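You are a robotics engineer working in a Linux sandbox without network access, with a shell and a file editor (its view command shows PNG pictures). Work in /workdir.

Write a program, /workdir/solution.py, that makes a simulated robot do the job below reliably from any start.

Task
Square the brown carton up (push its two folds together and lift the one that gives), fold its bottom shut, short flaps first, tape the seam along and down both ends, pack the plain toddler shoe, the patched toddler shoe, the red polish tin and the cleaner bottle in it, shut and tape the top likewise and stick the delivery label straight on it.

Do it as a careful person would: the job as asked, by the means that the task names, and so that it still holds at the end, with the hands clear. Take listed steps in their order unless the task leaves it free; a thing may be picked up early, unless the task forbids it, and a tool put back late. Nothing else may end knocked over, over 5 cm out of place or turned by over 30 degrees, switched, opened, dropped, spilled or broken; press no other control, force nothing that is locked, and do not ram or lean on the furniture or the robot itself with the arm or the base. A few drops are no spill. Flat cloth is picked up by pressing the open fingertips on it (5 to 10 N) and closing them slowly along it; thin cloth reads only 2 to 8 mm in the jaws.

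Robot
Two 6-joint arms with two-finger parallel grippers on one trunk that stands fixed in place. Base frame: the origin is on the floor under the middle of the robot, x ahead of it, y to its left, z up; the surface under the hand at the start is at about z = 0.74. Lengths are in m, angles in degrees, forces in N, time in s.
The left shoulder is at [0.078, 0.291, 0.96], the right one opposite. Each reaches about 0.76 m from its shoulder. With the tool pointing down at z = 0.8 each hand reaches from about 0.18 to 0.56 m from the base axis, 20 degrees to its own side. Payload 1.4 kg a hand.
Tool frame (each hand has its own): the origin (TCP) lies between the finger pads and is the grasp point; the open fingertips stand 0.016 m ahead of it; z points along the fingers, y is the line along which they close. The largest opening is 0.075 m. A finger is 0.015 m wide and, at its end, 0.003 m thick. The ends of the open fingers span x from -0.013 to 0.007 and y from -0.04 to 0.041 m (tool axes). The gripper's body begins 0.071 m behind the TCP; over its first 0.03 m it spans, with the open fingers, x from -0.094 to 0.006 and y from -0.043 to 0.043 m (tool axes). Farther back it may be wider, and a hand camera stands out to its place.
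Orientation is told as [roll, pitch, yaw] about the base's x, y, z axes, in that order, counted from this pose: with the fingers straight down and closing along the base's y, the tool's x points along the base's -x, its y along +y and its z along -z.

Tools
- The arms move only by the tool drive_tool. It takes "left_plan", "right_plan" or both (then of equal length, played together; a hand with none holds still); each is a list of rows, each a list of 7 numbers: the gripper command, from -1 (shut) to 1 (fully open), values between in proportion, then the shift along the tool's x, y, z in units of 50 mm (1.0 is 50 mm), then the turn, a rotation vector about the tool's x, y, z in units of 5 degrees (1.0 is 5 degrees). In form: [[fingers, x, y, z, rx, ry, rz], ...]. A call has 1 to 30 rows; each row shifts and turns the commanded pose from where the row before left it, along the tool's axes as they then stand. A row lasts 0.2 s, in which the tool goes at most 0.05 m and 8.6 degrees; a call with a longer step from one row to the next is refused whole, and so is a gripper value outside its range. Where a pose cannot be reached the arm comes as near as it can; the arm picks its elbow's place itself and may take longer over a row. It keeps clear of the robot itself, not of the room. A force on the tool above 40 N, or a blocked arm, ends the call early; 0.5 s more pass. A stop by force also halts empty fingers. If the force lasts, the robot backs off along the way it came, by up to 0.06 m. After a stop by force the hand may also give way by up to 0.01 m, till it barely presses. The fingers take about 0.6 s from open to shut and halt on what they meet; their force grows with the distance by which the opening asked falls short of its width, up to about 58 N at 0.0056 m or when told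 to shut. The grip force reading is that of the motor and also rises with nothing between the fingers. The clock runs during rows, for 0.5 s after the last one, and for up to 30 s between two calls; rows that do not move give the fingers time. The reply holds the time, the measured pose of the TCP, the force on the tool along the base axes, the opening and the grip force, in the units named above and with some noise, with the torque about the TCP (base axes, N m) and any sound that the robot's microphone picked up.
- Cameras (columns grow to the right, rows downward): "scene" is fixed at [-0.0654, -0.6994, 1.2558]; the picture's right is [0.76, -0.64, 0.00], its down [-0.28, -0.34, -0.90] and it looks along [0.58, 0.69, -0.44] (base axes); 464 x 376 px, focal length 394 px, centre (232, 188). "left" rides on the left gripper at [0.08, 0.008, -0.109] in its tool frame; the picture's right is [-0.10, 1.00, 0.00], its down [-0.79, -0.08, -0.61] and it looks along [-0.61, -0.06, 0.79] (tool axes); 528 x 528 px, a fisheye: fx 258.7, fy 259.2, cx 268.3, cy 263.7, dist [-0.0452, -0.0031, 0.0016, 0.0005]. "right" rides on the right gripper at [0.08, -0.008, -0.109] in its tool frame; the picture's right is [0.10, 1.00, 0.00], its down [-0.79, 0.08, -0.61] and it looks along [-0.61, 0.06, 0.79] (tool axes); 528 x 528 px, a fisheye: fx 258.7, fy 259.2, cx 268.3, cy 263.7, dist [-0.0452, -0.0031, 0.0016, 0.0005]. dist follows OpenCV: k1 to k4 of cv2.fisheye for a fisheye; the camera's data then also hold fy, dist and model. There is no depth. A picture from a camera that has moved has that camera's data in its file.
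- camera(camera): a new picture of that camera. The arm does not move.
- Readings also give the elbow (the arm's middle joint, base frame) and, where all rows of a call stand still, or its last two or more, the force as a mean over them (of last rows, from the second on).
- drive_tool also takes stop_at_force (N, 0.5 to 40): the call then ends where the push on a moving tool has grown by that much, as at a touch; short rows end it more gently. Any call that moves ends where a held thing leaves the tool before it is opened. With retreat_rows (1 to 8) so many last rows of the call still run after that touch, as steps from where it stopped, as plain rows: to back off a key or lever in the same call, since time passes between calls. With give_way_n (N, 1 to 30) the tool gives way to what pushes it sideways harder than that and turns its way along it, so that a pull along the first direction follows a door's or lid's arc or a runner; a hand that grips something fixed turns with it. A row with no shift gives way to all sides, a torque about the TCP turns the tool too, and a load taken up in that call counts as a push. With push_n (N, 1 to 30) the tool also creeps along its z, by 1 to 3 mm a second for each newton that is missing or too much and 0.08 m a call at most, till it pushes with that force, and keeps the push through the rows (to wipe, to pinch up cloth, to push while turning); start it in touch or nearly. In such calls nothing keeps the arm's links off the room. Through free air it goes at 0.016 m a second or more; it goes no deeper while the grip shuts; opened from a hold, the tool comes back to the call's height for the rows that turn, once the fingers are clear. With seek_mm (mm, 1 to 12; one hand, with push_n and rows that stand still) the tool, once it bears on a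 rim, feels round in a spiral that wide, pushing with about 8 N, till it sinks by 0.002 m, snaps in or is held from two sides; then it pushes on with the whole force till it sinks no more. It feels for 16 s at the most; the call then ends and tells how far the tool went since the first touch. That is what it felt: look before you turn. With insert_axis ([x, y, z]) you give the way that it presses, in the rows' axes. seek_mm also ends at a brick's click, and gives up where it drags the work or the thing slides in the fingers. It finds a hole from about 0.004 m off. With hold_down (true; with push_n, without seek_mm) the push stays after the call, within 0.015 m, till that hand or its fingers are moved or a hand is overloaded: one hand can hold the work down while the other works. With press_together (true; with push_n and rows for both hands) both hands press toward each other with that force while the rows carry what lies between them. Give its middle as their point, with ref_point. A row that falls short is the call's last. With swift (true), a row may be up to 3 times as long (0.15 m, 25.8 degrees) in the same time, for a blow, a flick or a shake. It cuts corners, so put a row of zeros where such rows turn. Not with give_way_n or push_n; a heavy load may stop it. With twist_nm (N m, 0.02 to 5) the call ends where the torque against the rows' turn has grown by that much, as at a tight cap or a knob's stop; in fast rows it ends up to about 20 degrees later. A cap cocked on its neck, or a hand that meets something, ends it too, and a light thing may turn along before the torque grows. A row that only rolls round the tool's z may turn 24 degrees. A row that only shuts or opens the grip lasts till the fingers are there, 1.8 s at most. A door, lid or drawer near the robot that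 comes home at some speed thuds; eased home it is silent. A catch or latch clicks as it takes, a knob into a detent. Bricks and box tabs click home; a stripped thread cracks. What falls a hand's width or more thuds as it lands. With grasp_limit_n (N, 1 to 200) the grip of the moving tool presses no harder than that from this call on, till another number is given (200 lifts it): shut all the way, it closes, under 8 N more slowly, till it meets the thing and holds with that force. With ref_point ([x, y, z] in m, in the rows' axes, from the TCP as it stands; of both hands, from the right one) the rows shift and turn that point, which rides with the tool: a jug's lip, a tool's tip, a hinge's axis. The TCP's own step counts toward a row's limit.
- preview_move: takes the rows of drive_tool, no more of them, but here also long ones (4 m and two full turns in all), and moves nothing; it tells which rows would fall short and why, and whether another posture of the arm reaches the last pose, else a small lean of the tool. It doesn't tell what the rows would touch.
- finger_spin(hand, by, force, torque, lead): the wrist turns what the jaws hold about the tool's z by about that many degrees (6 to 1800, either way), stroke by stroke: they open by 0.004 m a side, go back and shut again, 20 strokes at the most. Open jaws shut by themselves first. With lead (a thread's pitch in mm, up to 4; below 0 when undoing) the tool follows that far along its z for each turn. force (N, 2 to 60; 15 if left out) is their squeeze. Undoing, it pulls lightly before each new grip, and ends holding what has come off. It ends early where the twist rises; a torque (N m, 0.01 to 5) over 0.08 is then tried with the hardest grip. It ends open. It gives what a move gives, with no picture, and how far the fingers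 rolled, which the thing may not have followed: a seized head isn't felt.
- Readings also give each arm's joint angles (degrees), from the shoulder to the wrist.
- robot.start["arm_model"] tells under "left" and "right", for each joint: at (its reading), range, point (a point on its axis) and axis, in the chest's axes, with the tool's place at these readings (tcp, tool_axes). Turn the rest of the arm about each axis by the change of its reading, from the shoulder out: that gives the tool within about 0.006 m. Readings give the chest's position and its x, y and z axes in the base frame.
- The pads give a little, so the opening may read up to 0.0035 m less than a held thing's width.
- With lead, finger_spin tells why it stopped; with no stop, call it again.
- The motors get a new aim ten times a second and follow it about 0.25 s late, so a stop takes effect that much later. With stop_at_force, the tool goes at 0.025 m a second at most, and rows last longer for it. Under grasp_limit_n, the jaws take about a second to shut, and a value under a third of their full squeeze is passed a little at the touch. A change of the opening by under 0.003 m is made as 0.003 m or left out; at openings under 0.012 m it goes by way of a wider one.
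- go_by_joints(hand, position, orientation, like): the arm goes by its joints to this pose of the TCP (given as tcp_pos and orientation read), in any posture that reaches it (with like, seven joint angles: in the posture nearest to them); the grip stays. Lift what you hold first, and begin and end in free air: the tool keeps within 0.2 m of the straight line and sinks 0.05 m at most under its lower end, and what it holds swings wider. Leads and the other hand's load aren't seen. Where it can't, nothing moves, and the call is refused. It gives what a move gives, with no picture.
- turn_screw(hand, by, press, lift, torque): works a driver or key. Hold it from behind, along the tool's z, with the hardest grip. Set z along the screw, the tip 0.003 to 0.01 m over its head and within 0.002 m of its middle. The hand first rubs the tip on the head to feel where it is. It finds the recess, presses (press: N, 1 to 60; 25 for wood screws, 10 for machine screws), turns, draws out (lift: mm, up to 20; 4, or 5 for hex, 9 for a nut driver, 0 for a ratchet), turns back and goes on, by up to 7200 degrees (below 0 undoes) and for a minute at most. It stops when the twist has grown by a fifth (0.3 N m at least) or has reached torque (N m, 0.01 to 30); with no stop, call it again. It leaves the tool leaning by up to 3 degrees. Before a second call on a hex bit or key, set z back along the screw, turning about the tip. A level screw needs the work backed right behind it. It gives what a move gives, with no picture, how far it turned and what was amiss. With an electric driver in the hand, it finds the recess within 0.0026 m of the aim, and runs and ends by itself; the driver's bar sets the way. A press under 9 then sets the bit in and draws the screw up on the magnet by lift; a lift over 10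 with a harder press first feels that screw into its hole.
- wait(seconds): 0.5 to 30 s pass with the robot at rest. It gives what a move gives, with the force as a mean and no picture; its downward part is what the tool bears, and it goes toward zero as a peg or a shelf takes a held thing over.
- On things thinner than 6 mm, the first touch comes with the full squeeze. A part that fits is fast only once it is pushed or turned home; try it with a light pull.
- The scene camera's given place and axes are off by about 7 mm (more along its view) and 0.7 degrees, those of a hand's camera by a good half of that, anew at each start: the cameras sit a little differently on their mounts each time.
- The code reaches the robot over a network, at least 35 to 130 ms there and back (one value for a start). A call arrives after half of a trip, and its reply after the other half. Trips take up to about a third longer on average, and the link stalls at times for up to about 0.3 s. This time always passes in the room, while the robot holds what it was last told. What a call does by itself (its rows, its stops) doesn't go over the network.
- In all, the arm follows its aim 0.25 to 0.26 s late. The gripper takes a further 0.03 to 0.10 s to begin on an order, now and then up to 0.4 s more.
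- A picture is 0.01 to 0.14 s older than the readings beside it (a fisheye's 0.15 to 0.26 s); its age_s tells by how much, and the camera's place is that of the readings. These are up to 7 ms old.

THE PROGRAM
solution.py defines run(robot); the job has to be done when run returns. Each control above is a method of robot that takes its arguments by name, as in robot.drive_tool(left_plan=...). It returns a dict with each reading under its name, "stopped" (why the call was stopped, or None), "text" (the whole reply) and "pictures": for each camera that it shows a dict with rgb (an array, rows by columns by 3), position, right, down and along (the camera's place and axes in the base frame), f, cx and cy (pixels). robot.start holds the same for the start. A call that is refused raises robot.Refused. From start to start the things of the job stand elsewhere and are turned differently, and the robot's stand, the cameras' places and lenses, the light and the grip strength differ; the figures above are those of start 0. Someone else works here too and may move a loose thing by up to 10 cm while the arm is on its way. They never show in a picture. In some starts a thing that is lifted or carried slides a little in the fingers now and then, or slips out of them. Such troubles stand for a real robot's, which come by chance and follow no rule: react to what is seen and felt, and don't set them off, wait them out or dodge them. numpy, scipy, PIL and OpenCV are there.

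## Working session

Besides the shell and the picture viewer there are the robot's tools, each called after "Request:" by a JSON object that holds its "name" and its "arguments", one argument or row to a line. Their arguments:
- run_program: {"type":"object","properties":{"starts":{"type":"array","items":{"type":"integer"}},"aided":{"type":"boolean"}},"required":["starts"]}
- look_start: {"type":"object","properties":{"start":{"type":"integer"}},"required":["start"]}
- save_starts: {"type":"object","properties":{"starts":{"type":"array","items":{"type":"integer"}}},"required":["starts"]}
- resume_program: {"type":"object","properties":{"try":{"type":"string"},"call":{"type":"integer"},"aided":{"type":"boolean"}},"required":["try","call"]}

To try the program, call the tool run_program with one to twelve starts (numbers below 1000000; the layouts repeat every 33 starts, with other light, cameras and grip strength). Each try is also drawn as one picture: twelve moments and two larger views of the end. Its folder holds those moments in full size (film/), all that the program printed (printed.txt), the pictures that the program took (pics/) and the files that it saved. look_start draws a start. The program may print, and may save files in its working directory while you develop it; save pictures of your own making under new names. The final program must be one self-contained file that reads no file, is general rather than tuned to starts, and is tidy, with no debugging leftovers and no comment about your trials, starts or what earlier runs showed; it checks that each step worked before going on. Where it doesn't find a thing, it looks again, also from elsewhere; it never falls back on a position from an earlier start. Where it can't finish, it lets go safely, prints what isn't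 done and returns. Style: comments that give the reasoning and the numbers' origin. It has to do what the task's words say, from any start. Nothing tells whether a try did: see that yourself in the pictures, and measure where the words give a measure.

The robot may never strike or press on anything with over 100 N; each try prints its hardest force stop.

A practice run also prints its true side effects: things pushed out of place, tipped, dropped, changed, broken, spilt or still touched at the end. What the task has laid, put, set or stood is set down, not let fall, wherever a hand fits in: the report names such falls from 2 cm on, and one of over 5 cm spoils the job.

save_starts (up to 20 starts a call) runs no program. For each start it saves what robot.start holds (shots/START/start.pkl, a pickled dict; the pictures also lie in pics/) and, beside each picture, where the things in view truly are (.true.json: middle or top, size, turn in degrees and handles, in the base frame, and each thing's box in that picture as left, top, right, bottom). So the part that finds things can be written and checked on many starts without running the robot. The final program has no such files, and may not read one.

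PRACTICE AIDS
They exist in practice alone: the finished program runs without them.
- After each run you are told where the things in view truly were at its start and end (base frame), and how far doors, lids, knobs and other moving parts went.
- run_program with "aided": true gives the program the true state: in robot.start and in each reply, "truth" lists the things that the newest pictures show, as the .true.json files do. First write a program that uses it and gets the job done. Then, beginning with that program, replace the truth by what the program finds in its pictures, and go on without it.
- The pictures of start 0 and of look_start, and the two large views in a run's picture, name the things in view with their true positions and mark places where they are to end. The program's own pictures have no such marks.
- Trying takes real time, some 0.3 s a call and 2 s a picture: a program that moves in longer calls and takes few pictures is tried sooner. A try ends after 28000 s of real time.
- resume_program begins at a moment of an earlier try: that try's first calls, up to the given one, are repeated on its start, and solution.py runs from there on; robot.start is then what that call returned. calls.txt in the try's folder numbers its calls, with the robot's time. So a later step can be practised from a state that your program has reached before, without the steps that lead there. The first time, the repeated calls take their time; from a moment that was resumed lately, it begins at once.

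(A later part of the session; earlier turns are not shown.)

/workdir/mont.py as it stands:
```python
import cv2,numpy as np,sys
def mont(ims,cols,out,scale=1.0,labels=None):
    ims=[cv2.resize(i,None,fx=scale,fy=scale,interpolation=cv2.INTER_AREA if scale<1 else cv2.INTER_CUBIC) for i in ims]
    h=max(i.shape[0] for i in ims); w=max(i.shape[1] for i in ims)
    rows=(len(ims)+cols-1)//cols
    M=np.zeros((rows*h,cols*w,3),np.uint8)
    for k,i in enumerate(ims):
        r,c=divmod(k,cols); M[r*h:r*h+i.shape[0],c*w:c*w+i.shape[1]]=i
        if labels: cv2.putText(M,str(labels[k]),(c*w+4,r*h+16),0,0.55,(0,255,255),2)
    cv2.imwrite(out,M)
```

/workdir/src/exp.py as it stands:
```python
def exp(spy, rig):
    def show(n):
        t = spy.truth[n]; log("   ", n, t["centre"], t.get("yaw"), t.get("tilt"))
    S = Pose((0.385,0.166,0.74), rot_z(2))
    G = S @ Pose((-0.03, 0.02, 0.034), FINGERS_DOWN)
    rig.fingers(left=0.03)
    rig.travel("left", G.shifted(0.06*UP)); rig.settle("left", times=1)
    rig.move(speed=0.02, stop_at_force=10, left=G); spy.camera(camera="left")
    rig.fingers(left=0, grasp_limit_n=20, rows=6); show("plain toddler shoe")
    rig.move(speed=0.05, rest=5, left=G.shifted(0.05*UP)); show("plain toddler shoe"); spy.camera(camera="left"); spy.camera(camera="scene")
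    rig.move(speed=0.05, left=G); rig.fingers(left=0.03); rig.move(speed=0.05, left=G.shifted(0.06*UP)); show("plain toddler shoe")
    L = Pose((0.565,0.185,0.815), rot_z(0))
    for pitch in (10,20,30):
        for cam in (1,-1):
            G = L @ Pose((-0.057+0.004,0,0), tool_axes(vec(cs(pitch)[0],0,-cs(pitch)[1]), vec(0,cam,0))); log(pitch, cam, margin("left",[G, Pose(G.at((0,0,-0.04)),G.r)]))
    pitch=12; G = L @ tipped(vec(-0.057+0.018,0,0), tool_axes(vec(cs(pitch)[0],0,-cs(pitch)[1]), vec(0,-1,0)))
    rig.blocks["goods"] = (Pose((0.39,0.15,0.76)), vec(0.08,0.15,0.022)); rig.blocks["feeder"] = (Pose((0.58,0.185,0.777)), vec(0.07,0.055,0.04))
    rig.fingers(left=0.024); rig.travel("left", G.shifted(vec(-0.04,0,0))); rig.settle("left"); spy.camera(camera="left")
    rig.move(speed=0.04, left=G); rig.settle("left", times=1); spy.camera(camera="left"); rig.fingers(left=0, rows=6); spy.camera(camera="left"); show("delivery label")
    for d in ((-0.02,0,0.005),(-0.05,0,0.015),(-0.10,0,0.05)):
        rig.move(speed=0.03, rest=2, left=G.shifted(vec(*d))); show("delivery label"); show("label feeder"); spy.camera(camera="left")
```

```bash
cd /workdir && cat src/shape.py src/dev.py src/expbase.py src/stages.py; cat go.py lg.sh build.sh
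```

```text
def line_of_balls(a, b, radius, step=None):
    count = 2 + int(np.linalg.norm(np.subtract(b, a)) / (step or radius))
    balls = np.full((count, 4), radius)
    balls[:, :3] = a + np.arange(count)[:, None] / (count - 1) * np.subtract(b, a)
    return balls


@functools.lru_cache
def finger_balls(opening):
    """The two fingers, as balls (x, y, z, radius) in the tool frame. Each is a wedge, measured in the pictures."""
    balls = []
    for z, back, front, thick in ((0.0145, -0.007, 0.0, 0.003), (0.007, -0.014, 0.001, 0.0045), (0.0, -0.021, 0.002, 0.006),
                                  (-0.01, -0.031, 0.004, 0.008), (-0.02, -0.041, 0.005, 0.011),
                                  (-0.03, -0.051, 0.006, 0.015), (-0.04, -0.062, 0.008, 0.02), (-0.053, -0.09, 0.01, 0.026)):
        for side in (-1, 1):
            y = side * (opening + thick) / 2
            balls.append(line_of_balls((back + thick / 2, y, z), (front - thick / 2, y, z), thick / 2, 0.012))
    return np.vstack(balls)


BODY_BALLS = np.vstack([line_of_balls((-0.088, y, -0.078), (-0.002, y, -0.078), 0.014, 0.018) for y in (-0.033, -0.011, 0.011, 0.033)]
                       + [line_of_balls((-0.044, 0, -0.11), (-0.044, 0, -0.175), 0.03, 0.02),  # the gripper's motor
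                          line_of_balls((-0.01, 0, -0.11), (0.07, 0, -0.12), 0.008, 0.015), [[0.08, 0, -0.12, 0.02]]])  # camera


def placed(pose, balls):
    return np.column_stack([pose.at(balls[:, :3]), balls[:, 3]])


def balls_at(hand, q, opening, held=np.zeros((0, 4))):
    """The arm from the elbow on, the hand and what it holds, at joint angles q, in the base frame."""
    (shoulder, elbow, pitch, wrist, tcp), r = arm_frames(hand, q)
    motor = wrist + 0.06 * cross(unit(wrist - pitch), unit(cross(UP, shoulder - arm_base(hand))))
    return np.vstack([placed(Pose(tcp, r), np.vstack([finger_balls(round(opening, 3)), BODY_BALLS, held])),
                      line_of_balls(elbow, pitch, 0.04), line_of_balls(pitch, motor, 0.033), line_of_balls(wrist, motor, 0.032)])


def hand_balls(hand, pose, opening, *held):
    return balls_at(hand, joints_for(hand, pose.p, pose.r), opening, *held)


def gap_between(a, b):
    return float(np.min(spatial.distance.cdist(a[:, :3], b[:, :3]) - a[:, 3:] - b[:, 3]))


def gap_to_block(balls, block, half):
    out = np.abs(block.local(balls[:, :3])) - half
    return float(np.min(np.linalg.norm(np.maximum(out, 0), axis=1) + np.minimum(out.max(axis=1), 0) - balls[:, 3]))


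# ---- development only ----
import pickle
np.set_printoptions(precision=4, suppress=True, linewidth=200)
LOG = open("log.txt", "w")
def log(*a):
    print(*a, file=LOG, flush=True)
JLOG = []; STATES = {}
def flat(x):
    if isinstance(x, Pose): return ("__pose", x.p, x.r, x.push)
    if isinstance(x, dict): return {k: flat(v) for k, v in x.items()}
    if isinstance(x, (list, tuple)): return type(x)(flat(v) for v in x)
    return x
def unflat(x):
    if isinstance(x, tuple) and len(x) == 4 and isinstance(x[0], str) and x[0] == "__pose": return Pose(*x[1:])
    if isinstance(x, dict): return {k: unflat(v) for k, v in x.items()}
    if isinstance(x, (list, tuple)): return type(x)(unflat(v) for v in x)
    return x
class Spy:
    verbose = True
    def __init__(s, robot):
        s.robot, s.start, s.Refused, s.n, s.truth, s.rig = robot, robot.start, robot.Refused, 0, {}, None
        s.note(robot.start)
    def note(s, r):
        s.now = {t["name"].replace("brown carton ", ""): t for t in r.get("truth") or []}
        s.truth.update(s.now)
    def angles(s):
        out = ""
        for n, t in sorted(s.now.items()):
            if "now" in t and (abs(t["now"]) > 1 and n != "back wall"): out += " %s=%g" % ("".join(w[:2] if i == 0 else w[0] for i, w in enumerate(n.split())), t["now"])
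        c = s.now.get("brown carton")
        if c: out += " C%s y%.0f t%.0f" % (c["centre"], c["yaw"], c["tilt"])
        return out
    def __getattr__(s, name):
        def call(**k):
            r = getattr(s.robot, name)(**k); s.n += 1; s.note(r)
            if name == "camera":
                log("#%d cam %s" % (s.n, k["camera"]), s.angles())
            else:
                if name == "wait": k = {"left_plan": 1, "right_plan": 1}
                t = "#%d t%.0f" % (s.n, r["clock"])
                for h in HANDS:
                    if h + "_plan" in k:
                        t += " %s%s F%s o%.0f" % (h[0].upper(), np.round(r[h + "_tcp_pos"], 3).tolist(), np.round(r[h + "_ft_force"]).astype(int).tolist(), r[h + "_opening"] * 1000)
                        if s.rig: t += " e%s" % np.round((r[h + "_tcp_pos"] - s.rig.aim[h].p) * 1000).astype(int).tolist()
                if s.rig:
                    for h in HANDS:
                        a = s.rig.aim[h]
                        JLOG.append((s.n, h, joints_for(h, a.p, a.r), np.delete(r[h + "_joint angles"], 2), r.get(h + "_mean force", r[h + "_ft_force"]), r[h + "_ft_torque"]))
                    pickle.dump(JLOG, open("jlog.pkl", "wb"))
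                    pass
                extra = [l for l in r["text"].split("\n") if not l.startswith(("clock", "left_", "right_", "chest", "left joints", "right joints", "truth"))]
                log(t, *[e[:110] for e in extra], s.angles() if s.verbose else "")
            if s.rig:
                STATES[s.n] = pickle.dumps(flat({**{k: v for k, v in s.rig.__dict__.items() if k not in ("robot", "reply")}, "_truth": s.truth}))
                pickle.dump(STATES, open("states.pkl", "wb"))
            return r
        return call
def save_state(name, **k):
    pickle.dump(k, open(name + ".pkl", "wb"))
def pointing(hand_yaw, lean_dir, lean, ahead=0):
    """fingers down at yaw, then the hand's body leans toward lean_dir by lean degrees"""
    return rot(np.cross(UP, lean_dir), lean) @ rot_z(hand_yaw) @ rot([0, 1, 0], -ahead) @ FINGERS_DOWN
def tip(p, R): return Pose(np.array(p) - 0.016 * R[:, 2] + 0.004 * R[:, 0], R)
def start0(robot):
    spy = Spy(robot); rig = Rig(spy); spy.rig = rig
    rig.offset = {"left": vec(0.2, 0.2, 0.2, 1.0, -0.33, -0.35), "right": vec(0.07, 0.1, 0.3, 1.9, 1.38, -1.2)}
    rig.goal = {h: rig.pose(h) for h in HANDS}
    if RESUME:
        spy.n = RESUME[0]; rig.__dict__.update(unflat(pickle.loads(RESUME[1]))); spy.truth = {**rig.__dict__.pop('_truth', {}), **spy.truth}
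    return spy, rig
def run(robot):
    spy, rig = start0(robot); rig.over = 0
    try: exp(spy, rig)
    except Trouble as t: log("TROUBLE", t)
    if rig.over: log("OVER", round(rig.over, 1))
def cs(a): return math.cos(math.radians(a)), math.sin(math.radians(a))
def carton_frame(spy):
    c = spy.truth["inside"]; e = vec(*cs(c["yaw"]), 0); f = np.cross(UP, e)
    mid = vec(c["top"][0], c["top"][1], 0.74) + 0.049*f
    return mid, e, f
ROLLER = vec(0.235, -0.035, 0)
def gun_pose(c, s, along, z, beta):
    u = -(s * cs(beta)[0] + UP * cs(beta)[1]); v = -(s * cs(beta)[1] - UP * cs(beta)[0])
    R = np.column_stack([u, v, np.cross(u, v)])
    return Pose(vec(c[0], c[1], 0) + s * along + UP * z - R @ ROLLER, R)
def gun_grip(flip, u0, gamma=0, w=0.0):
    z = vec(cs(gamma)[1], 0, -cs(gamma)[0]); x = vec(cs(gamma)[0], 0, cs(gamma)[1]) * (1 if flip else -1)
    return Pose((u0, 0, w), tool_axes(z, x))
L,W=.24,.17
def corners(c,yaw,th):
    e=vec(*cs(yaw),0); g=vec(*cs(yaw+th),0); c=vec(c[0],c[1],0)
    A=c-L/2*e-W/2*g
    return A,A+L*e,A+L*e+W*g,A+W*g,e,g
def pinch(p,along,tilt,flip=-1):
    z=-UP*cs(tilt)[0]+along*cs(tilt)[1]
    return Pose(p,tool_axes(z,along*flip))
def standing(spy):
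    c=spy.truth["brown carton"]; th=spy.now.get("left wall",spy.now.get("right wall"))["now"]
    return vec(*c["centre"][:2],0)+W/2*vec(*cs(c["yaw"]+th),0), c["yaw"], th
def touch(rig, h, way, dist, N=8):
    rig.move(speed=0.008, stop_at_force=N, **{h: rig.goal[h].shifted(way*dist)})
    log("touch", h, rig.pose(h).at(FINGERTIP))
def poke(p, inward, lean, ahead=0):
    """closed fingertips: lowest corner on p, body leaning away from inward"""
    z = -UP*cs(lean)[0] + inward*cs(lean)[1]
    R = tool_axes(z, -np.cross(UP, inward)*np.sign(np.cross(UP, inward)[0])) @ rot([0,1,0], -ahead)
    return Pose(p - R@FINGERTIP + UP*0.003*abs(cs(lean)[1]), R)
def wall_grip(hand, tau, toe, cam):
    """tool axes in the box frame (x forward, y left, z up): tau off the wall normal, toe below the horizontal"""
    n = vec(0,-SIDE[hand],0); t = vec(cs(toe)[0],0,-cs(toe)[1])
    return tool_axes(n*cs(tau)[0]+t*cs(tau)[1], n*cam)
GRIPS = {"left": (35, 28, -1), "right": (45, 10, 1)}
def on_wall(hand, box, at, gap=0.0, N=0.0, grips=GRIPS):
    tau, toe, cam = grips[hand]; R = wall_grip(hand, tau, toe, cam)
    corner = vec(0.001 if cam > 0 else -0.008, 0, 0.016)
    return (box @ Pose(vec(at[0], (0.124+gap)*SIDE[hand], at[1]) - R@corner, R)).pressing(-N*SIDE[hand]*box.r[:,1])
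def quarter(spy, rig, box, at, c1, yaw1, half, N=6):
    """box: level frame at the walls' middle; half: (forward, down) extents"""
    rig.fingers(left=0.06, right=0.06)
    rig.swing(**{h: on_wall(h, box, at, 0.04).shifted(0.10*UP) for h in HANDS})
    rig.move(speed=0.1, **{h: on_wall(h, box, at, 0.025) for h in HANDS}); rig.settle(*HANDS, times=1)
    rig.move(speed=0.03, rest=2, **{h: [on_wall(h, box, at), on_wall(h, box, at, 0, N)] for h in HANDS})
    spy.camera(camera="scene")
    yaw0 = heading(box.r[:,0]); path = []
    for s, lift in [(0, 0.015)]+[(s, 0.015) for s in np.linspace(0, 1, 10)[1:]]+[(1, 0.0)]:
        a = 90*s; p = box.p + (vec(*c1, 0)-box.p)*s
        p[2] = 0.74 + half[0]*cs(a)[1] + half[1]*cs(a)[0] + lift
        path.append(Pose(p, rot_z(yaw0+(yaw1-yaw0)*s) @ rot([0,1,0], a)))
    for part in (path[:6], path[6:11], path[11:]):
        rig.move(speed=0.06, spin=25, rest=2, **{h: [on_wall(h, b, at, 0, N) for b in part] for h in HANDS})
        spy.camera(camera="scene")
    rig.move(speed=0.04, **{h: [on_wall(h, path[-1], at), on_wall(h, path[-1], at, 0.04)] for h in HANDS})
    spy.camera(camera="scene")
def flap_pinch(box, skew, cam, side=0.0, bend=0.0, depth=0.014):
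    """box: x = tube axis away from the pinched end, z toward the pinched flap"""
    z = vec(cs(skew)[0], cs(skew)[1], 0); R = tool_axes(z, vec(0,cam,0))
    hinge = Pose((-0.0555, side, 0.087), rot([0,1,0], bend))
    return box @ hinge @ Pose((-0.085+depth, 0, 0), R)
def stand_up(spy, rig, box, c1, yaw1, foot=0.1405):
    h = "right"; G = lambda b, bend, depth=0.014: flap_pinch(b, -8, -1, 0, bend, depth)
    P0 = flap_pinch(box, -8, -1, 0, 0); P0 = Pose(P0.p, G(box, 15).r)
    rig.fingers(right=0.05)
    rig.travel(h, Pose(P0.at([0,0,-0.045]), P0.r)); rig.settle(h, times=1)
    rig.move(speed=0.06, right=P0); rig.fingers(right=0)
    rig.load[h] = (1.3, FINGERTIP)
    yaw0 = heading(box.r[:,0]); edge = vec(foot, 0, -0.089)
    p0 = box.at(edge); p1 = vec(*c1, 0.74) - rot_z(yaw1)@vec(0.089,0,0)
    def at(a, s, lift):
        R = rot_z(yaw0+(yaw1-yaw0)*s) @ rot([0,1,0], a)
        return Pose(p0+(p1-p0)*s+lift*UP-R@edge, R)
    steps = [(8,0,0,15),(25,0.2,0,15),(42,0.55,0.005,10),(56,0.9,0.015,3),(56,1,0.015,0),(58,1,0,0),(70,1,0,-4),(80,1,0,-9),(90,1,0,-15)]
    for a, s, lift, bend in steps:
        P = G(at(a, s, lift), bend)
        if a >= 70: P = Pose(G(at(a, s, lift), 0).p, P.r)
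        if a == 80: rig.fingers(right=0.012); rig.load[h] = (0, FINGERTIP)
        rig.move(speed=0.08, spin=25, right=P, rest=1)
    rig.fingers(right=0.04); rig.move(speed=0.08, right=Pose(P.at([0,0,-0.05]), P.r))
def on_flap(hinge, n, R, ang, r, gap=0.0, corner=vec(-0.008,0,0.016)):
    """tip corner on a flap's outer face; n: inward normal of its wall"""
    d = UP*cs(ang)[0]+n*cs(ang)[1]; out = UP*cs(ang)[1]-n*cs(ang)[0]
    return Pose(hinge+r*d+(0.004+gap)*out-R@corner, R)
def flap_axes(n, lean, ahead, cam=-1):
    g = np.cross(UP, n); g *= np.sign(g[0])
    t = -UP*cs(ahead)[0]+g*cs(ahead)[1]
    return tool_axes(t*cs(lean)[0]+n*cs(lean)[1], n*cam)
def lean_axes(e, g, le, lg, roll):
    """fingers down, pointing le toward e and lg toward g; ramp (-x) faces g turned by roll"""
    z = unit(-UP + e*math.tan(math.radians(le)) + g*math.tan(math.radians(lg)))
    return tool_axes(z, -(rot_z(roll)@g))
def box_now(spy):
    c = spy.truth["brown carton"]; s = -vec(*cs(c["yaw"]), 0)
    a, b = spy.truth["left wall"]["centre"], spy.truth["right wall"]["centre"]
    return vec(*c["centre"][:2], 0) + 0.0865*np.cross(s, UP), s
def gaps(rig):
    log("   gap", round(gap_between(*[hand_balls(h, rig.goal[h], 0.06) for h in HANDS]), 3))
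def tape(spy, rig, top, d, held=False):
    c, s = box_now(spy); r = 0.0125; f = np.cross(UP, s)
    R = tool_axes(-UP*cs(40)[0]-s*cs(40)[1], s)
    P = lambda al, dz, N=0: Pose(c+al*s+(top+dz)*UP-R@vec(0.001,0,0.016), R).pressing(-N*UP)
    g = gun_grip(1, 0.035, w=0.0); rig.point["right"] = g.local(ROLLER)
    def T(al, z, beta, push=(0,0)): return (gun_pose(c, s, al, top+z, beta) @ g).shifted(-d).pressing(push[0]*s-push[1]*UP)
    def go(*a, **k):
        rig.move(speed=0.025, spin=15, right=T(*a), **k); x = (rig.pose("right") @ g.inverse()).at(ROLLER)+d-c
        log("   ", np.round(a[:3],3), np.round(a[3:],1), "roller", np.round(1000*vec(x@s, x@f, x[2]-top)))
    rig.move(right=[T(-0.17, 0.0, 102), T(-0.16,-0.055,102)])
    go(-0.124-r,-0.055,102); go(-0.124-r,-0.055,102,(4.5,0)); go(-0.124-r,-0.015,102,(4.5,-2)); go(-0.124-r,-0.002,102,(4,-1))
    go(-0.133,0.007,100,(4,2)); go(-0.122,r,97,(2,5)); go(-0.10,r,92,(2,7))
    R2 = tool_axes(unit(-UP-0.9*s+0.67*f), rot_z(-20)@s)
    P2 = lambda dz, N=0: Pose(c+0.04*s-0.063*f+(top+dz)*UP-R2@vec(0.001,0,0.016), R2).pressing(-N*UP)
    rig.move(speed=0.06, left=[P(0.01, 0.0, 8), P(0.01, 0.005, 0), P(0.02, 0.025, 0)]); rig.fingers(left=0)
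    rig.move(speed=0.06, left=[P2(0.025), P2(0.0), P2(0, 13)])
    for al, beta in ((-0.05,78),(0.03,62),(0.10,48)): go(al,r,beta,(2,7)); gaps(rig)
    spy.camera(camera="scene")
    go(0.124, r, 42, (1, 6)); go(0.138, 0.004, 39, (0, 5)); go(0.140, -0.008, 37, (0, 3)); go(0.1365, -0.010, 37, (-5, 2))
    go(0.1365, -0.03, 37, (-5, 2)); go(0.1365, -0.055, 37, (-5, 2)); gaps(rig); spy.camera(camera="scene")
    for be in (44, 50, 56): go(0.1365, -0.055, be, (-5, 0))
    go(0.1365, -0.055, 50); go(0.17, -0.05, 50); gaps(rig)
    rig.move(speed=0.06, left=[P2(0.0), P2(0.03), P2(0.03).shifted(0.12*s-0.10*f)])
    rig.move(right=[T(0.18,0.04,55), T(0.0,0.05,70), T(-0.15,0.05,90)])
    RB = tool_axes(-s*cs(40)[0]-UP*cs(40)[1], s); rig.swing(left=Pose(c+0.22*s+(top+0.0)*UP, RB)); rig.fingers(left=0.075)
    spy.camera(camera="scene"); spy.camera(camera="left")


def level(c, hd):
    return Pose((c[0], c[1], TABLE_Z), rot_z(hd))


def tipped(p, r, corner=FINGERTIP):
    return Pose(p - r @ corner, r)


def margin(hand, poses):
    return min(joint_margin(hand, p.p, p.r) for p in poses)


def carton_block(rig, box, height):
    rig.blocks["carton"] = (box @ Pose((0, 0, height / 2)), vec(0.124, 0.089, height / 2))


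def parked(h):
    return tool_pose(h, vec(-10, -10, 75, 70, 90, 0))


RAMP_END, EDGE_END = vec(-0.008, 0, 0.016), vec(0.001, 0, 0.016)


def fold_short(spy, rig, box, hinge_z, deep=150):
    s, g = box.r[:, 0], -box.r[:, 1]
    n = {h: -SIDE[h] * s for h in HANDS}
    hinge = {h: box.at((0.12 * SIDE[h], -0.008, hinge_z)) for h in HANDS}

    def at(h, a, skew, push=0.0):
        lean = np.interp(a, [0, 15, 30, 60, 90, 120, 135, 150, 165], [12, 14, 18, 27, 30, 27, 23, 17, 8])
        r = flap_axes(n[h], lean, np.interp(a, [0, 30, 60, 90, 150], [40, 40, 33, 24, 18])) @ rot_z(skew)
        corner = RAMP_END + (EDGE_END - RAMP_END) * np.interp(a, [100, 125], [0, 1])
        pose = on_flap(hinge[h], n[h], r, a, np.interp(a, [90, 120], [0.064, 0.058]), np.interp(a, [0, 15, 30], [0.010, 0.006, 0]), corner)
        return pose.pressing(push * (n[h] * cs(a)[0] - UP * cs(a)[1]))

    def angle(h):
        d = rig.pose(h).at(EDGE_END) - hinge[h]
        return math.degrees(math.atan2(d @ n[h], d[2])) + 4
    skew = {h: max((0, 10, 20, 30, -10), key=lambda k: min(12, margin(h, [at(h, a, k) for a in (0, 60, 90, 150)]))) for h in HANDS}
    log("skew", skew)
    rig.fingers(left=0, right=0)
    carton_block(rig, box, hinge_z + 0.09)
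    for h in HANDS: rig.travel(h, at(h, 0, skew[h]).shifted(-0.03 * n[h] + 0.01 * UP))
    rig.settle(*HANDS, times=1)
    for part in (((0, 0), (15, 0), (30, 1)), ((45, 2), (60, 3), (75, 3), (90, 3)), ((105, 3), (120, 3), (135, 3)), ((deep - 5, 3),)):
        rig.move(speed=0.03, rest=2, **{h: [at(h, a, skew[h], push) for a, push in part] for h in HANDS})
        log("   angles", [round(angle(h)) for h in HANDS])
    aim = {h: deep - 5 for h in HANDS}
    for _ in range(3):
        short = deep - np.mean([angle(h) for h in HANDS])
        if short < 1.5: break
        aim = {h: aim[h] + min(short, 6) for h in HANDS}
        rig.move(speed=0.03, rest=2, **{h: at(h, aim[h], skew[h], 3) for h in HANDS})
        log("   angles", [round(angle(h)) for h in HANDS])
    spy.wait(seconds=15)
    rig.move(speed=0.06, **{h: [at(h, a, skew[h]) for a in (135, 120, 105, 90, 70)] + [at(h, 45, skew[h]).shifted(0.065 * UP - 0.05 * n[h])] for h in HANDS})


def shift_carton(spy, rig, box, to, height):
    def grip(b, ahead):
        return b @ Pose((0, 0.086, height - 0.022), tool_axes(vec(-cs(ahead)[1], 0, -cs(ahead)[0]), vec(1, 0, 0)))
    ahead = max((0, 10, 20, 30, -10), key=lambda k: min(12, margin("right", [grip(b, k).shifted(z * UP) for b in (box, to) for z in (0, 0.05)])))
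    log("shift", ahead, margin("right", [grip(b, ahead).shifted(z * UP) for b in (box, to) for z in (0, 0.05)]))
    carton_block(rig, box, height); rig.fingers(right=0.05)
    rig.travel("right", grip(box, ahead).shifted(0.05 * UP)); rig.move(speed=0.08, right=grip(box, ahead)); rig.settle("right", times=1); rig.fingers(right=0)
    rig.move(speed=0.05, spin=20, right=[grip(box, ahead).shifted(0.005 * UP), grip(to, ahead).shifted(0.005 * UP)]); rig.settle("right", times=1)
    rig.move(speed=0.05, right=grip(to, ahead)); rig.fingers(right=0.04); rig.move(speed=0.08, right=grip(to, ahead).shifted(0.05 * UP))
    carton_block(rig, to, height)


def hold_axes(box, lean=48):
    return box.r @ tool_axes(vec(-cs(lean)[1], 0, -cs(lean)[0]), vec(1, 0, 0))


def hold_pose(box, top, up=0.0, push=0.0):
    return tipped(box.at((0.015, 0, top + up)), hold_axes(box), EDGE_END).pressing(-push * UP)


def fold_long(spy, rig, box, hinge_z):
    s, f = box.r[:, 0], box.r[:, 1]

    def at(h, a, out=0.0, push=0.0, along=0.024):
        n = f * SIDE[h]
        if h == "left":
            r, corner = hold_axes(box, np.interp(a, [20, 80], [56, 48])), EDGE_END
        else:
            r, corner = lean_axes(-s, n, -10, np.interp(a, [0, 90], [24, 18]), -10), RAMP_END
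        hinge = box.at((np.interp(a, [0, 25, 70], [-0.015, -0.003, 0.018] if h == 'left' else [0.003, 0.003, -along - 0.008]), -0.085 * SIDE[h], hinge_z))
        pose = on_flap(hinge, n, r, a, 0.066, np.interp(a, [0, 30, 90], [0.01, 0.002, -0.002]) + out, corner)
        return pose.pressing(push * (n * cs(a)[0] - UP * cs(a)[1]))
    log("long margins", {h: [round(margin(h, [at(h, a)])) for a in (0, 45, 90)] for h in HANDS}, [round(gap_between(*[hand_balls(h, at(h, a), 0) for h in HANDS]), 3) for a in (0,45,90)])
    carton_block(rig, box, hinge_z + 0.086)
    for h in HANDS: rig.travel(h, at(h, 0, 0.025))
    rig.move(speed=0.08, **{h: at(h, 0, 0.012) for h in HANDS}); rig.settle(*HANDS, times=1)
    for part in (((0, 0), (15, 2), (30, 3)), ((45, 4), (60, 5), (75, 6), (90, 7))):
        rig.move(speed=0.03, rest=2, **{h: [at(h, a, 0, push) for a, push in part] for h in HANDS})
    top = hinge_z + 0.002
    log("   tips", [np.round(1000 * (box.local(rig.pose(h).at(c)) - top * UP)) for h, c in zip(HANDS, (EDGE_END, RAMP_END))])
    rig.move(speed=0.04, right=at("right", 90, 0, 7, 0.045))
    rig.move(speed=0.04, left=hold_pose(box, top, 0.004, 3).shifted(-0.031 * f))
    rig.grip["left"] = 0.062 / 0.0375 - 1
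    rig.move(speed=0.05, left=hold_pose(box, top, 0.004, 3), rest=2)
    rig.move(speed=0.04, left=hold_pose(box, top, 0, 16), rest=2)
    rig.move(speed=0.06, right=at("right", 90, 0.03, 0, 0.06))
    carton_block(rig, box, top)


GUN_BALLS = np.vstack([line_of_balls((-0.055, 0, 0), (0.07, 0, 0), 0.017), line_of_balls((0.07, 0, 0), (0.222, -0.03, 0), 0.027, 0.02),
                       [(0.12 + 0.035 * cs(a)[0], 0.025 + 0.035 * cs(a)[1], w, 0.02) for a in range(0, 360, 40) for w in (-0.01, 0.01)]])


def take_gun(spy, rig):
    G = Pose((0.38, -0.574, 0.769), rot_z(10)); g = gun_grip(0, 0.0, w=0.002)
    rig.fingers(right=0.06)
    rig.travel("right", (G @ g).shifted(0.08 * UP)); rig.move(speed=0.08, right=G @ g); rig.fingers(right=0)
    G2 = Pose((0.385, -0.61, 0.769), rot_z(35))
    rig.move(speed=0.08, right=[(G @ g).shifted(0.025 * UP), (G2 @ g).shifted(0.025 * UP), (G2 @ g).shifted(0.001 * UP)])
    rig.fingers(right=0.06); rig.move(right=(G2 @ g).shifted(0.1 * UP))
    spy.camera(camera="right")
    t = spy.truth.get("red tape gun"); G2 = Pose(t["handles"][0], rot_z(t["yaw"])) if t and abs(t["yaw"]-35)<12 else G2
    retake_gun(spy, rig, G2)
    return G2


def retake_gun(spy, rig, G2):
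    g = gun_grip(1, 0.035, w=0.0); rig.fingers(right=0.06)
    rig.travel("right", (G2 @ g).shifted(0.1 * UP)); rig.move(speed=0.08, right=(G2 @ g).shifted(0.03*UP)); rig.settle("right", times=1)
    rig.move(speed=0.08, right=G2 @ g); rig.fingers(right=0)
    rig.load["right"] = (4.5, g.local([0.11, 0.015, 0])); rig.point["right"] = g.local(ROLLER); rig.held["right"] = placed(g.inverse(), GUN_BALLS)
    spy.camera(camera="right")
    rig.move(speed=0.1, right=(G2 @ g).shifted(0.13 * UP))


def lay_gun(spy, rig, G2):
    g = gun_grip(1, 0.035, w=0.0)
    rig.travel("right", (G2 @ g).shifted(0.13 * UP), speed=0.15); rig.move(speed=0.08, right=(G2 @ g).shifted(0.02 * UP))
    rig.load["right"] = (0, FINGERTIP); rig.point["right"] = FINGERTIP; rig.held["right"] = np.zeros((0, 4))
    rig.move(speed=0.03, right=G2 @ g, rest=2); rig.fingers(right=0.06); rig.move(right=(G2 @ g).shifted(0.1 * UP))


def tape_seam(spy, rig, box, top):
    s, f, r, wall = box.r[:, 0], box.r[:, 1], 0.0125, 0.124
    g = gun_grip(1, 0.035, w=0.0)

    def at(along, up, beta, push=(0, 0)):
        return (gun_pose(box.p, s, along, TABLE_Z + top + up, beta) @ g).pressing(push[0] * s - push[1] * UP)

    def go(*steps, speed=0.025):
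        rig.move(speed=speed, spin=15, rest=1, right=[at(*step) for step in steps])
        x = box.local((rig.pose("right") @ g.inverse()).at(ROLLER)) - top * UP
        log("   ", np.round(steps[-1][:3], 3), "roller", np.round(1000 * x))
        return x[0], x[2]
    rig.travel("right", at(-wall - r - 0.035, -0.06, 102), speed=0.15); rig.settle("right", times=1); spy.camera(camera="right")
    go((-wall - r, -0.06, 102), (-wall - r, -0.06, 102, (7, 0)))
    near, up = go((-wall - r, -0.02, 102, (7, -2)))
    for rise in np.arange(-0.015, 0.035, 0.005):
        along, up = go((-wall - r, rise, 102, (5, -2)))
        if along > near + 0.007: break
    along, lid = go((near + 0.018, up + 0.002, 98, (2, 1)), (near + 0.028, up - 0.002, 95, (2, 5)), (near + 0.036, up - 0.002, 92, (2, 7)))
    r2 = box.r @ tool_axes(vec(-1.25, 0.78, -1), rot_z(8) @ vec(1, 0, 0))
    side = lambda dz, push=0: tipped(box.at((0.055, -0.063, top + dz)), r2, EDGE_END).pressing(-push * UP)
    log("side margin", margin("left", [side(0), side(0.025)]))
    rig.move(speed=0.06, left=[hold_pose(box, top, 0, 6), hold_pose(box, top, 0.025)]); rig.fingers(left=0)
    rig.move(speed=0.06, left=[side(0.025), side(0.0), side(0, 14)])
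    far = near + 2 * (wall + r)
    along, lid = go((-0.05, lid, 78, (2, 7)), (0.03, lid, 62, (2, 7)), (far - 0.045, lid, 50, (2, 7))); gaps(rig)
    for out in np.arange(-0.035, 0.02, 0.005):
        along, up = go((far + out, lid, 45, (1, 6)))
        if up < lid - 0.004: break
    far = along - 0.002
    go((far + 0.002, lid - 0.012, 38, (0, 3)), (far, lid - 0.018, 36, (-3, 2)), (far, lid - 0.02, 35, (-8, 2)))
    go((far, lid - 0.04, 35, (-8, 2))); go((far, lid - 0.07, 35, (-8, 2))); gaps(rig)
    for be in (42, 48, 54): go((far, lid - 0.07, be, (-6, 0)))
    go((far, lid - 0.07, 50), (far + 0.037, lid - 0.065, 50)); gaps(rig)
    rig.move(speed=0.06, left=[side(0.0), side(0.03)])
    rig.travel("left", parked("left"))


def true_box(spy):
    if "Fake" in type(spy.robot).__name__: return level(*spy.expect)
    spy.camera(camera="scene")
    c, yaw, th = standing(spy)
    hd = wrap(yaw + 180)
    if "back wall" in spy.now and "brown carton" in spy.now: c = (vec(*spy.now["back wall"]["centre"]) + vec(*spy.now["brown carton"]["centre"])) / 2
    log("box", np.round(c[:2], 3), hd, th)
    return level(c, hd)


def tip_over(spy, rig, box, lying, squeeze=8):
    """lying: level frame under the edge that it rolls on"""
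    def pad(h, b, gap):
        n = -SIDE[h] * b.r[:, 0]
        lean, ahead = (0.85, 0.25) if h == "left" else (0.75, 1.0)
        r = rot_z(-0.35 * (heading(b.r[:, 0]) - 90)) @ tool_axes(n * lean - UP - b.r[:, 1] * ahead, b.r[:, 1])
        corner = max((vec(x, -0.0375 * np.sign(r[:, 1] @ n), 0.016) for x in (-0.008, 0.001)), key=lambda c: r @ c @ n)
        return tipped(b.p - n * (0.124 + gap), r, corner)
    far, high = 0.089 + 0.066, 0.199 - 0.022

    def at(a, lift):
        place = lying @ Pose((0, far * cs(max(a, 50))[0] - high * cs(max(a, 50))[1], 0))
        return (box @ Pose((0, 0.066, 0))).toward(place, min(a / 45, 1)).shifted((high * cs(a)[0] + far * cs(a)[1] + lift) * UP)
    way = [at(a, np.interp(a, [0, 20, 45, 55, 90], [0, 0.004, 0.008, 0, 0])) for a in (0, 10, 20, 30, 40, 45, 50, 55, 62, 70, 80, 90)]
    log("grip", [[round(margin(h, [pad(h, b, 0)])) for b in way] for h in HANDS])

    def go(*steps, speed=0.05):
        rig.move(speed=speed, spin=25, rest=2, **{h: [pad(h, b, gap).pressing(-push * SIDE[h] * b.r[:, 0]) for b, gap, push in steps] for h in HANDS})
    carton_block(rig, box, 0.199)
    rig.fingers(left=0.075, right=0.075)
    for h in HANDS: rig.travel(h, pad(h, way[0], 0.025).shifted(0.015 * UP))
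    rig.move(speed=0.05, **{h: pad(h, way[0], 0.015) for h in HANDS}); rig.settle(*HANDS, times=1)
    go((way[0], 0, 0), (way[0], 0, squeeze), speed=0.03)
    for part in (way[1:4], way[4:7], way[7:10], way[10:]):
        go(*[(b, 0, squeeze) for b in part]); spy.camera(camera="scene")
    go((way[-1], 0, 0), (way[-1].shifted(0.015 * UP), 0.03, 0), speed=0.04)
    rig.blocks["carton"] = (lying @ Pose((0, -0.0995, 0.089)), vec(0.124, 0.0995, 0.089))


CAMERA = {h: Pose((0.08, 0.008 * SIDE[h], -0.109), np.column_stack([unit((-0.1 * SIDE[h], 1, 0)), unit((-0.79, -0.08 * SIDE[h], -0.61)), unit((-0.61, -0.06 * SIDE[h], 0.79))])) for h in HANDS}


def view_pose(h, target, dist, down=70, swing=0.0, up_in_picture=12):
    """hand pose whose camera sees the target from dist away, along a ray `down` degrees below the horizontal"""
    out = rot_z(swing) @ unit((target - arm_base(h)) * vec(1, 1, 0))
    ray = out * cs(down)[0] - UP * cs(down)[1]
    pitch = down - up_in_picture + 37.6
    r = tool_axes(out * cs(pitch)[0] - UP * cs(pitch)[1], -out * cs(pitch)[1] - UP * cs(pitch)[0])
    return Pose(target - dist * ray - r @ CAMERA[h].p, r)
# go.py [run call]: build the experiment (optionally resuming) and dry-run it
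import sys,glob,pickle,subprocess
R=None
if len(sys.argv)>1:
    run=glob.glob('runs/'+sys.argv[1]+'*')[0]; n=int(sys.argv[2]); S=pickle.load(open(run+'/states.pkl','rb'))
    R=(n,S[max(k for k in S if k<=n)])
open('src/resume.py','w').write('RESUME = %r\n'%(R,))
subprocess.run('./build.sh src/resume.py src/expbase.py src/stages.py src/exp.py; python3 dry.py || echo \"(\" > solution.py; grep OVER /tmp/dry/log.txt; if grep TROUBLE /tmp/dry/log.txt; then echo \"(\" > solution.py; fi',shell=True)
#!/bin/bash
# lg.sh [from] [to]: compact log of the last run
r=$(ls -d runs/* | tail -n 1); echo $r
sed -E 's/ t[0-9]+ / /; s/ (ba|fr|le|ri)tf=-?[0-9]\.[0-9]//g; s/ riw=[0-9.]+//; s/, /,/g; s/\[0\./[./g; s/,0\./,./g; s/,-0\./,-./g; s/  +/ /g; s/ t90$//; s/heard: //' $r/log.txt | awk -v a=${1:-0} -v b=${2:-9999} '/^#/{n=substr($1,2)+0} n>=a&&n<=b' | grep -vE "${X:-^zzz}" | cut -c1-${W:-170}
#!/bin/bash
cd /workdir; cat src/kin.py src/cam.py src/rig.py src/shape.py src/dev.py "$@" > solution.py; python3 -m py_compile solution.py
```

```bash
cd /workdir && sed -i 's/pitch=12; G = L @ tipped(vec(-0.057+0.018,0,0), tool_axes(vec(cs(pitch)\[0\],0,-cs(pitch)\[1\]), vec(0,-1,0)))/pitch=22; G = L @ tipped(vec(-0.057+0.018,0,0), tool_axes(vec(cs(pitch)[0],0,-cs(pitch)[1]), vec(0,1,0)))/' src/exp.py && python3 go.py 058 220 && tail -5 /tmp/dry/log.txt | cut -c1-200; head -c 100 solution.py
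```

```text
dry ok 19
#246 cam left  babf=89.8 frbf=90.1 lebf=89.9 letf=1.2 lew=92.1 ribf=89.9 riw=92.1 C[0.491, -0.279, 0.797] y-81 t90
#247 t0 L[0.414, 0.189, 0.876] F[-1, 1, -1] o0 e[0, 0, 0]   babf=89.8 frbf=90.1 lebf=89.9 letf=1.2 lew=92.1 ribf=89.9 riw=92.1 C[0.491, -0.279, 0.797] y-81 t90
    delivery label [0.565, 0.185, 0.815] -90.0 0
    label feeder [0.591, 0.185, 0.777] -90.0 0
#248 cam left  babf=89.8 frbf=90.1 lebf=89.9 letf=1.2 lew=92.1 ribf=89.9 riw=92.1 C[0.491, -0.279, 0.797] y-81 t90
import functools
import math
import numpy as np
import cv2
from scipy import ndimage, optimize, spat
```

Request:
{"name": "resume_program", "arguments": {
  "try": "runs/058_start0",
  "call": 220,
  "aided": true
}}

```text
start 0: the program ran to its end; ended at 556 s after 28 calls; force stops 0; side effects: parcel label is still touched; picture: runs/059_start0/film.png
truly, at the start (base frame, m): plain toddler shoe middle [0.385, 0.166, 0.761], turned -88.0 degrees; brown carton inside top [0.426, -0.129, 0.828], turned -95.0 degrees; patched toddler shoe middle [0.385, 0.074, 0.761], turned -91.0 degrees; red polish tin middle [0.431, 0.267, 0.752], turned 167.0 degrees; cleaner bottle middle [0.687, 0.007, 0.784], turned 69.0 degrees; delivery label middle [0.565, 0.185, 0.815], turned -90.0 degrees; brown carton left bottom flap middle [0.384, -0.089, 0.749], turned to 0.0 degrees (shut 90.0, open 0.0); brown carton front bottom flap middle [0.377, -0.124, 0.742], turned to 0.0 degrees (shut 90.0, open 0.0); brown carton left wall middle [0.479, -0.098, 0.749], turned to 2.0 degrees (shut 90.0, open 0.0); brown carton back bottom flap middle [0.361, -0.293, 0.752], turned to 0.0 degrees (shut 90.0, open 0.0); brown carton right bottom flap middle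 [0.362, -0.328, 0.745], turned to -0.0 degrees (shut 90.0, open 0.0); label feeder middle [0.591, 0.185, 0.777], turned -90.0 degrees; brown carton back wall middle [0.459, -0.302, 0.752], turned to 178.0 degrees (shut 90.0, open 0.0); brown carton left top flap middle [0.573, -0.107, 0.749], turned to 0.0 degrees (shut 90.0, open 0.0); brown carton right wall middle [0.456, -0.337, 0.745], turned to 2.0 degrees (shut 90.0, open 0.0); brown carton front top flap middle [0.574, -0.142, 0.742], turned to 0.0 degrees (shut 90.0, open 0.0)
truly, at the end (base frame, m): brown carton middle [0.492, -0.28, 0.797], turned -81.0 degrees; plain toddler shoe middle [0.395, 0.162, 0.761], turned -88.0 degrees; brown carton inside top [0.406, -0.293, 0.748], turned -81.0 degrees; patched toddler shoe middle [0.385, 0.074, 0.761], turned -91.0 degrees; red polish tin middle [0.431, 0.267, 0.752], turned 167.0 degrees; cleaner bottle middle [0.687, 0.007, 0.784], turned 69.0 degrees; delivery label middle [0.457, 0.185, 0.842], turned -91.0 degrees; label feeder middle [0.591, 0.185, 0.777], turned -90.0 degrees; brown carton back top flap middle [0.321, -0.3, 0.897], turned to 1.0 degrees (shut 90.0, open 0.0); brown carton right top flap middle [0.425, -0.41, 0.893], turned to 0.0 degrees (shut 90.0, open 0.0); brown carton front top flap middle [0.491, -0.28, 0.896], turned to 1.4 degrees (shut 90.0, open 0.0); brown carton left top flap middle [0.388, -0.17, 0.893], turned to 1.2 degrees (shut 90.0, open 0.0); brown carton left wall middle [0.387, -0.169, 0.798], turned to 92.1 degrees (shut 90.0, open 0.0); brown carton back wall middle [0.32, -0.3, 0.798], turned to 87.9 degrees (shut 90.0, open 0.0); brown carton right wall middle [0.424, -0.41, 0.798], turned to 92.1 degrees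 (shut 90.0, open 0.0); brown carton left bottom flap middle [0.392, -0.212, 0.746], turned to 89.8 degrees (shut 90.0, open 0.0)
truly, parts that move: brown carton left bottom flap turns from 90 (shut) to 0 (open) degrees: 0 at the start, 0 to 91.7 on the way, 89.8 at the end; brown carton front bottom flap turns from 90 (shut) to 0 (open) degrees: 0 at the start, 0 to 90.2 on the way, 90.1 at the end; brown carton left wall turns from 90 (shut) to 0 (open) degrees: 2 at the start, 2 to 92.1 on the way, 92.1 at the end; brown carton back bottom flap turns from 90 (shut) to 0 (open) degrees: 0 at the start, 0 to 89.8 on the way, 89.8 at the end; brown carton right bottom flap turns from 90 (shut) to 0 (open) degrees: -0 at the start, -0 to 89.9 on the way, 89.8 at the end; brown carton back wall turns from 90 (shut) to 0 (open) degrees: 178 at the start, 87.9 to 178 on the way, 87.9 at the end; brown carton left top flap turns from 90 (shut) to 0 (open) degrees: 0 at the start, 0 to 1.2 on the way, 1.2 at the end; brown carton right wall turns from 90 (shut) to 0 (open) degrees: 2 at the start, 2 to 92.1 on the way, 92.1 at the end
```

```bash
cd /workdir && ./lg.sh | sed -E 's/ (babf|frbf|lebf|ribf|lew)=[0-9.]+//g; s/C\[.*$//' ; ls runs/059_start0/pics | head -30; cat show.py zoom.py | head -50
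```

```text
runs/059_start0
#221 L[.566,.058,.879] F[-4,2,1] o30 e[4,-1,0] 
#222 L[.361,.184,.834] F[4,-1,0] o30 e[1,-1,0] 
#223 L[.36,.185,.834] F[2,0,-1] o30 e[0,0,-1] 
#224 L[.358,.185,.783] F[2,0,1] o30 e[-3,0,8] stopped in row 16 (left hand): the force on the tool changed by as much as was asked; the commanded pose now l lew
#225 cam left 
#226 L[.358,.185,.784] F[-4,1,1] o3 e[1,0,1] 
 plain toddler shoe [.391,.172,.77] -81.0 26
#227 L[.362,.184,.825] F[1,-1,-2] o3 e[2,-1,0] 
 plain toddler shoe [.394,.172,.81] -81.0 26
#228 cam left 
#229 cam scene 
#230 L[.362,.185,.783] F[-2,1,15] o3 e[1,-1,7] 
#231 L[.362,.185,.784] F[0,0,1] o30 e[1,-1,9] 
#232 L[.362,.185,.834] F[2,0,-2] o30 e[2,0,-1] 
 plain toddler shoe [.395,.162,.761] -88.0 0
10 1 -5.8914612262170465
10 -1 -16.8819450767449
20 1 17.881214552109924
20 -1 7.3225494599874
30 1 35.25997916056335
30 -1 20.600109765712034
#233 L[.363,.186,.835] F[-2,0,-1] o24 e[3,0,0] 
#234 L[.476,.188,.83] F[0,-1,3] o24 e[2,-1,4] 
#235 L[.474,.19,.826] F[0,-1,3] o24 e[2,-1,3] 
#236 L[.474,.19,.827] F[0,0,0] o24 e[2,0,4] 
#237 cam left 
#238 L[.513,.192,.827] F[-2,1,4] o24 e[1,2,4] 
#239 L[.514,.19,.827] F[-2,0,0] o24 e[1,2,4] 
#240 cam left 
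#241 L[.516,.19,.83] F[-1,-1,0] o0 e[3,1,8] 
#242 cam left 
 delivery label [.566,.185,.822] -90.0 0
#243 L[.494,.188,.83] F[1,1,-3] o0 e[1,-1,3] 
 delivery label [.545,.185,.822] -91.0 5
 label feeder [.591,.185,.777] -90.0 0
#244 cam left 
#245 L[.464,.188,.837] F[3,0,-3] o0 e[1,0,-1] 
 delivery label [.515,.185,.826] -91.0 8
 label feeder [.591,.185,.777] -90.0 0
#246 cam left 
#247 L[.414,.187,.874] F[3,0,-5] o0 e[1,-1,1] 
 delivery label [.457,.184,.842] -91.0 36
 label feeder [.591,.185,.777] -90.0 0
#248 cam left 
263_left.json
263_left.png
268_left.json
268_left.png
272_left.json
272_left.png
273_scene.json
273_scene.png
281_left.json
281_left.png
284_left.json
284_left.png
286_left.json
286_left.png
288_left.json
288_left.png
290_left.json
290_left.png
293_left.json
293_left.png
import sys,glob,os
from mont import *
# show.py run [pattern|indices...] 
run=sorted(glob.glob('runs/*'+sys.argv[1]+'*'))[-1] if sys.argv[1]!='-' else max(glob.glob('runs/*'),key=os.path.getmtime)
fs=[f for f in sorted(glob.glob(run+'/pics/*.png')) if not os.path.basename(f).startswith('000')]
a=sys.argv[2:]
cols=int(a[0]) if a else 4; sc=float(a[1]) if len(a)>1 else 0.8
if len(a)>2:
    if a[2] in('scene','left','right'): fs=[f for f in fs if a[2] in f]; a=a[1:]
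    if len(a)>2: fs=eval('fs['+a[2]+']') if ':' in a[2] else [fs[int(i)] for i in a[2].split(',')]
print(run,len(fs))
mont([cv2.imread(f) for f in fs],cols,'v/m1.png',sc,[os.path.basename(f)[:-4] for f in fs])
import sys,glob,os
from mont import *
# zoom.py x0 y0 x1 y1 scale cols cam slice [run]
x0,y0,x1,y1=map(int,sys.argv[1:5]); sc=float(sys.argv[5]); cols=int(sys.argv[6])
run=max(glob.glob('runs/*'),key=os.path.getmtime) if len(sys.argv)<10 else glob.glob('runs/'+sys.argv[9]+'*')[0]
fs=[f for f in sorted(glob.glob(run+'/pics/*'+sys.argv[7]+'.png')) if not os.path.basename(f).startswith('000')]
fs=eval('fs['+sys.argv[8]+']') if ':' in sys.argv[8] else [fs[int(i)] for i in sys.argv[8].split(',')]
ims=[cv2.resize(cv2.imread(f)[y0:y1,x0:x1],None,fx=sc,fy=sc,interpolation=cv2.INTER_CUBIC) for f in fs]
mont([cv2.convertScaleAbs(i,alpha=1.5) for i in ims],cols,'v/m1.png',1,[os.path.basename(f)[:-4] for f in fs])
```

```bash
cd /workdir && rm -f v/m1.png; python3 show.py - 4 0.7 left 0:
```

```text
runs/059_start0 9
```

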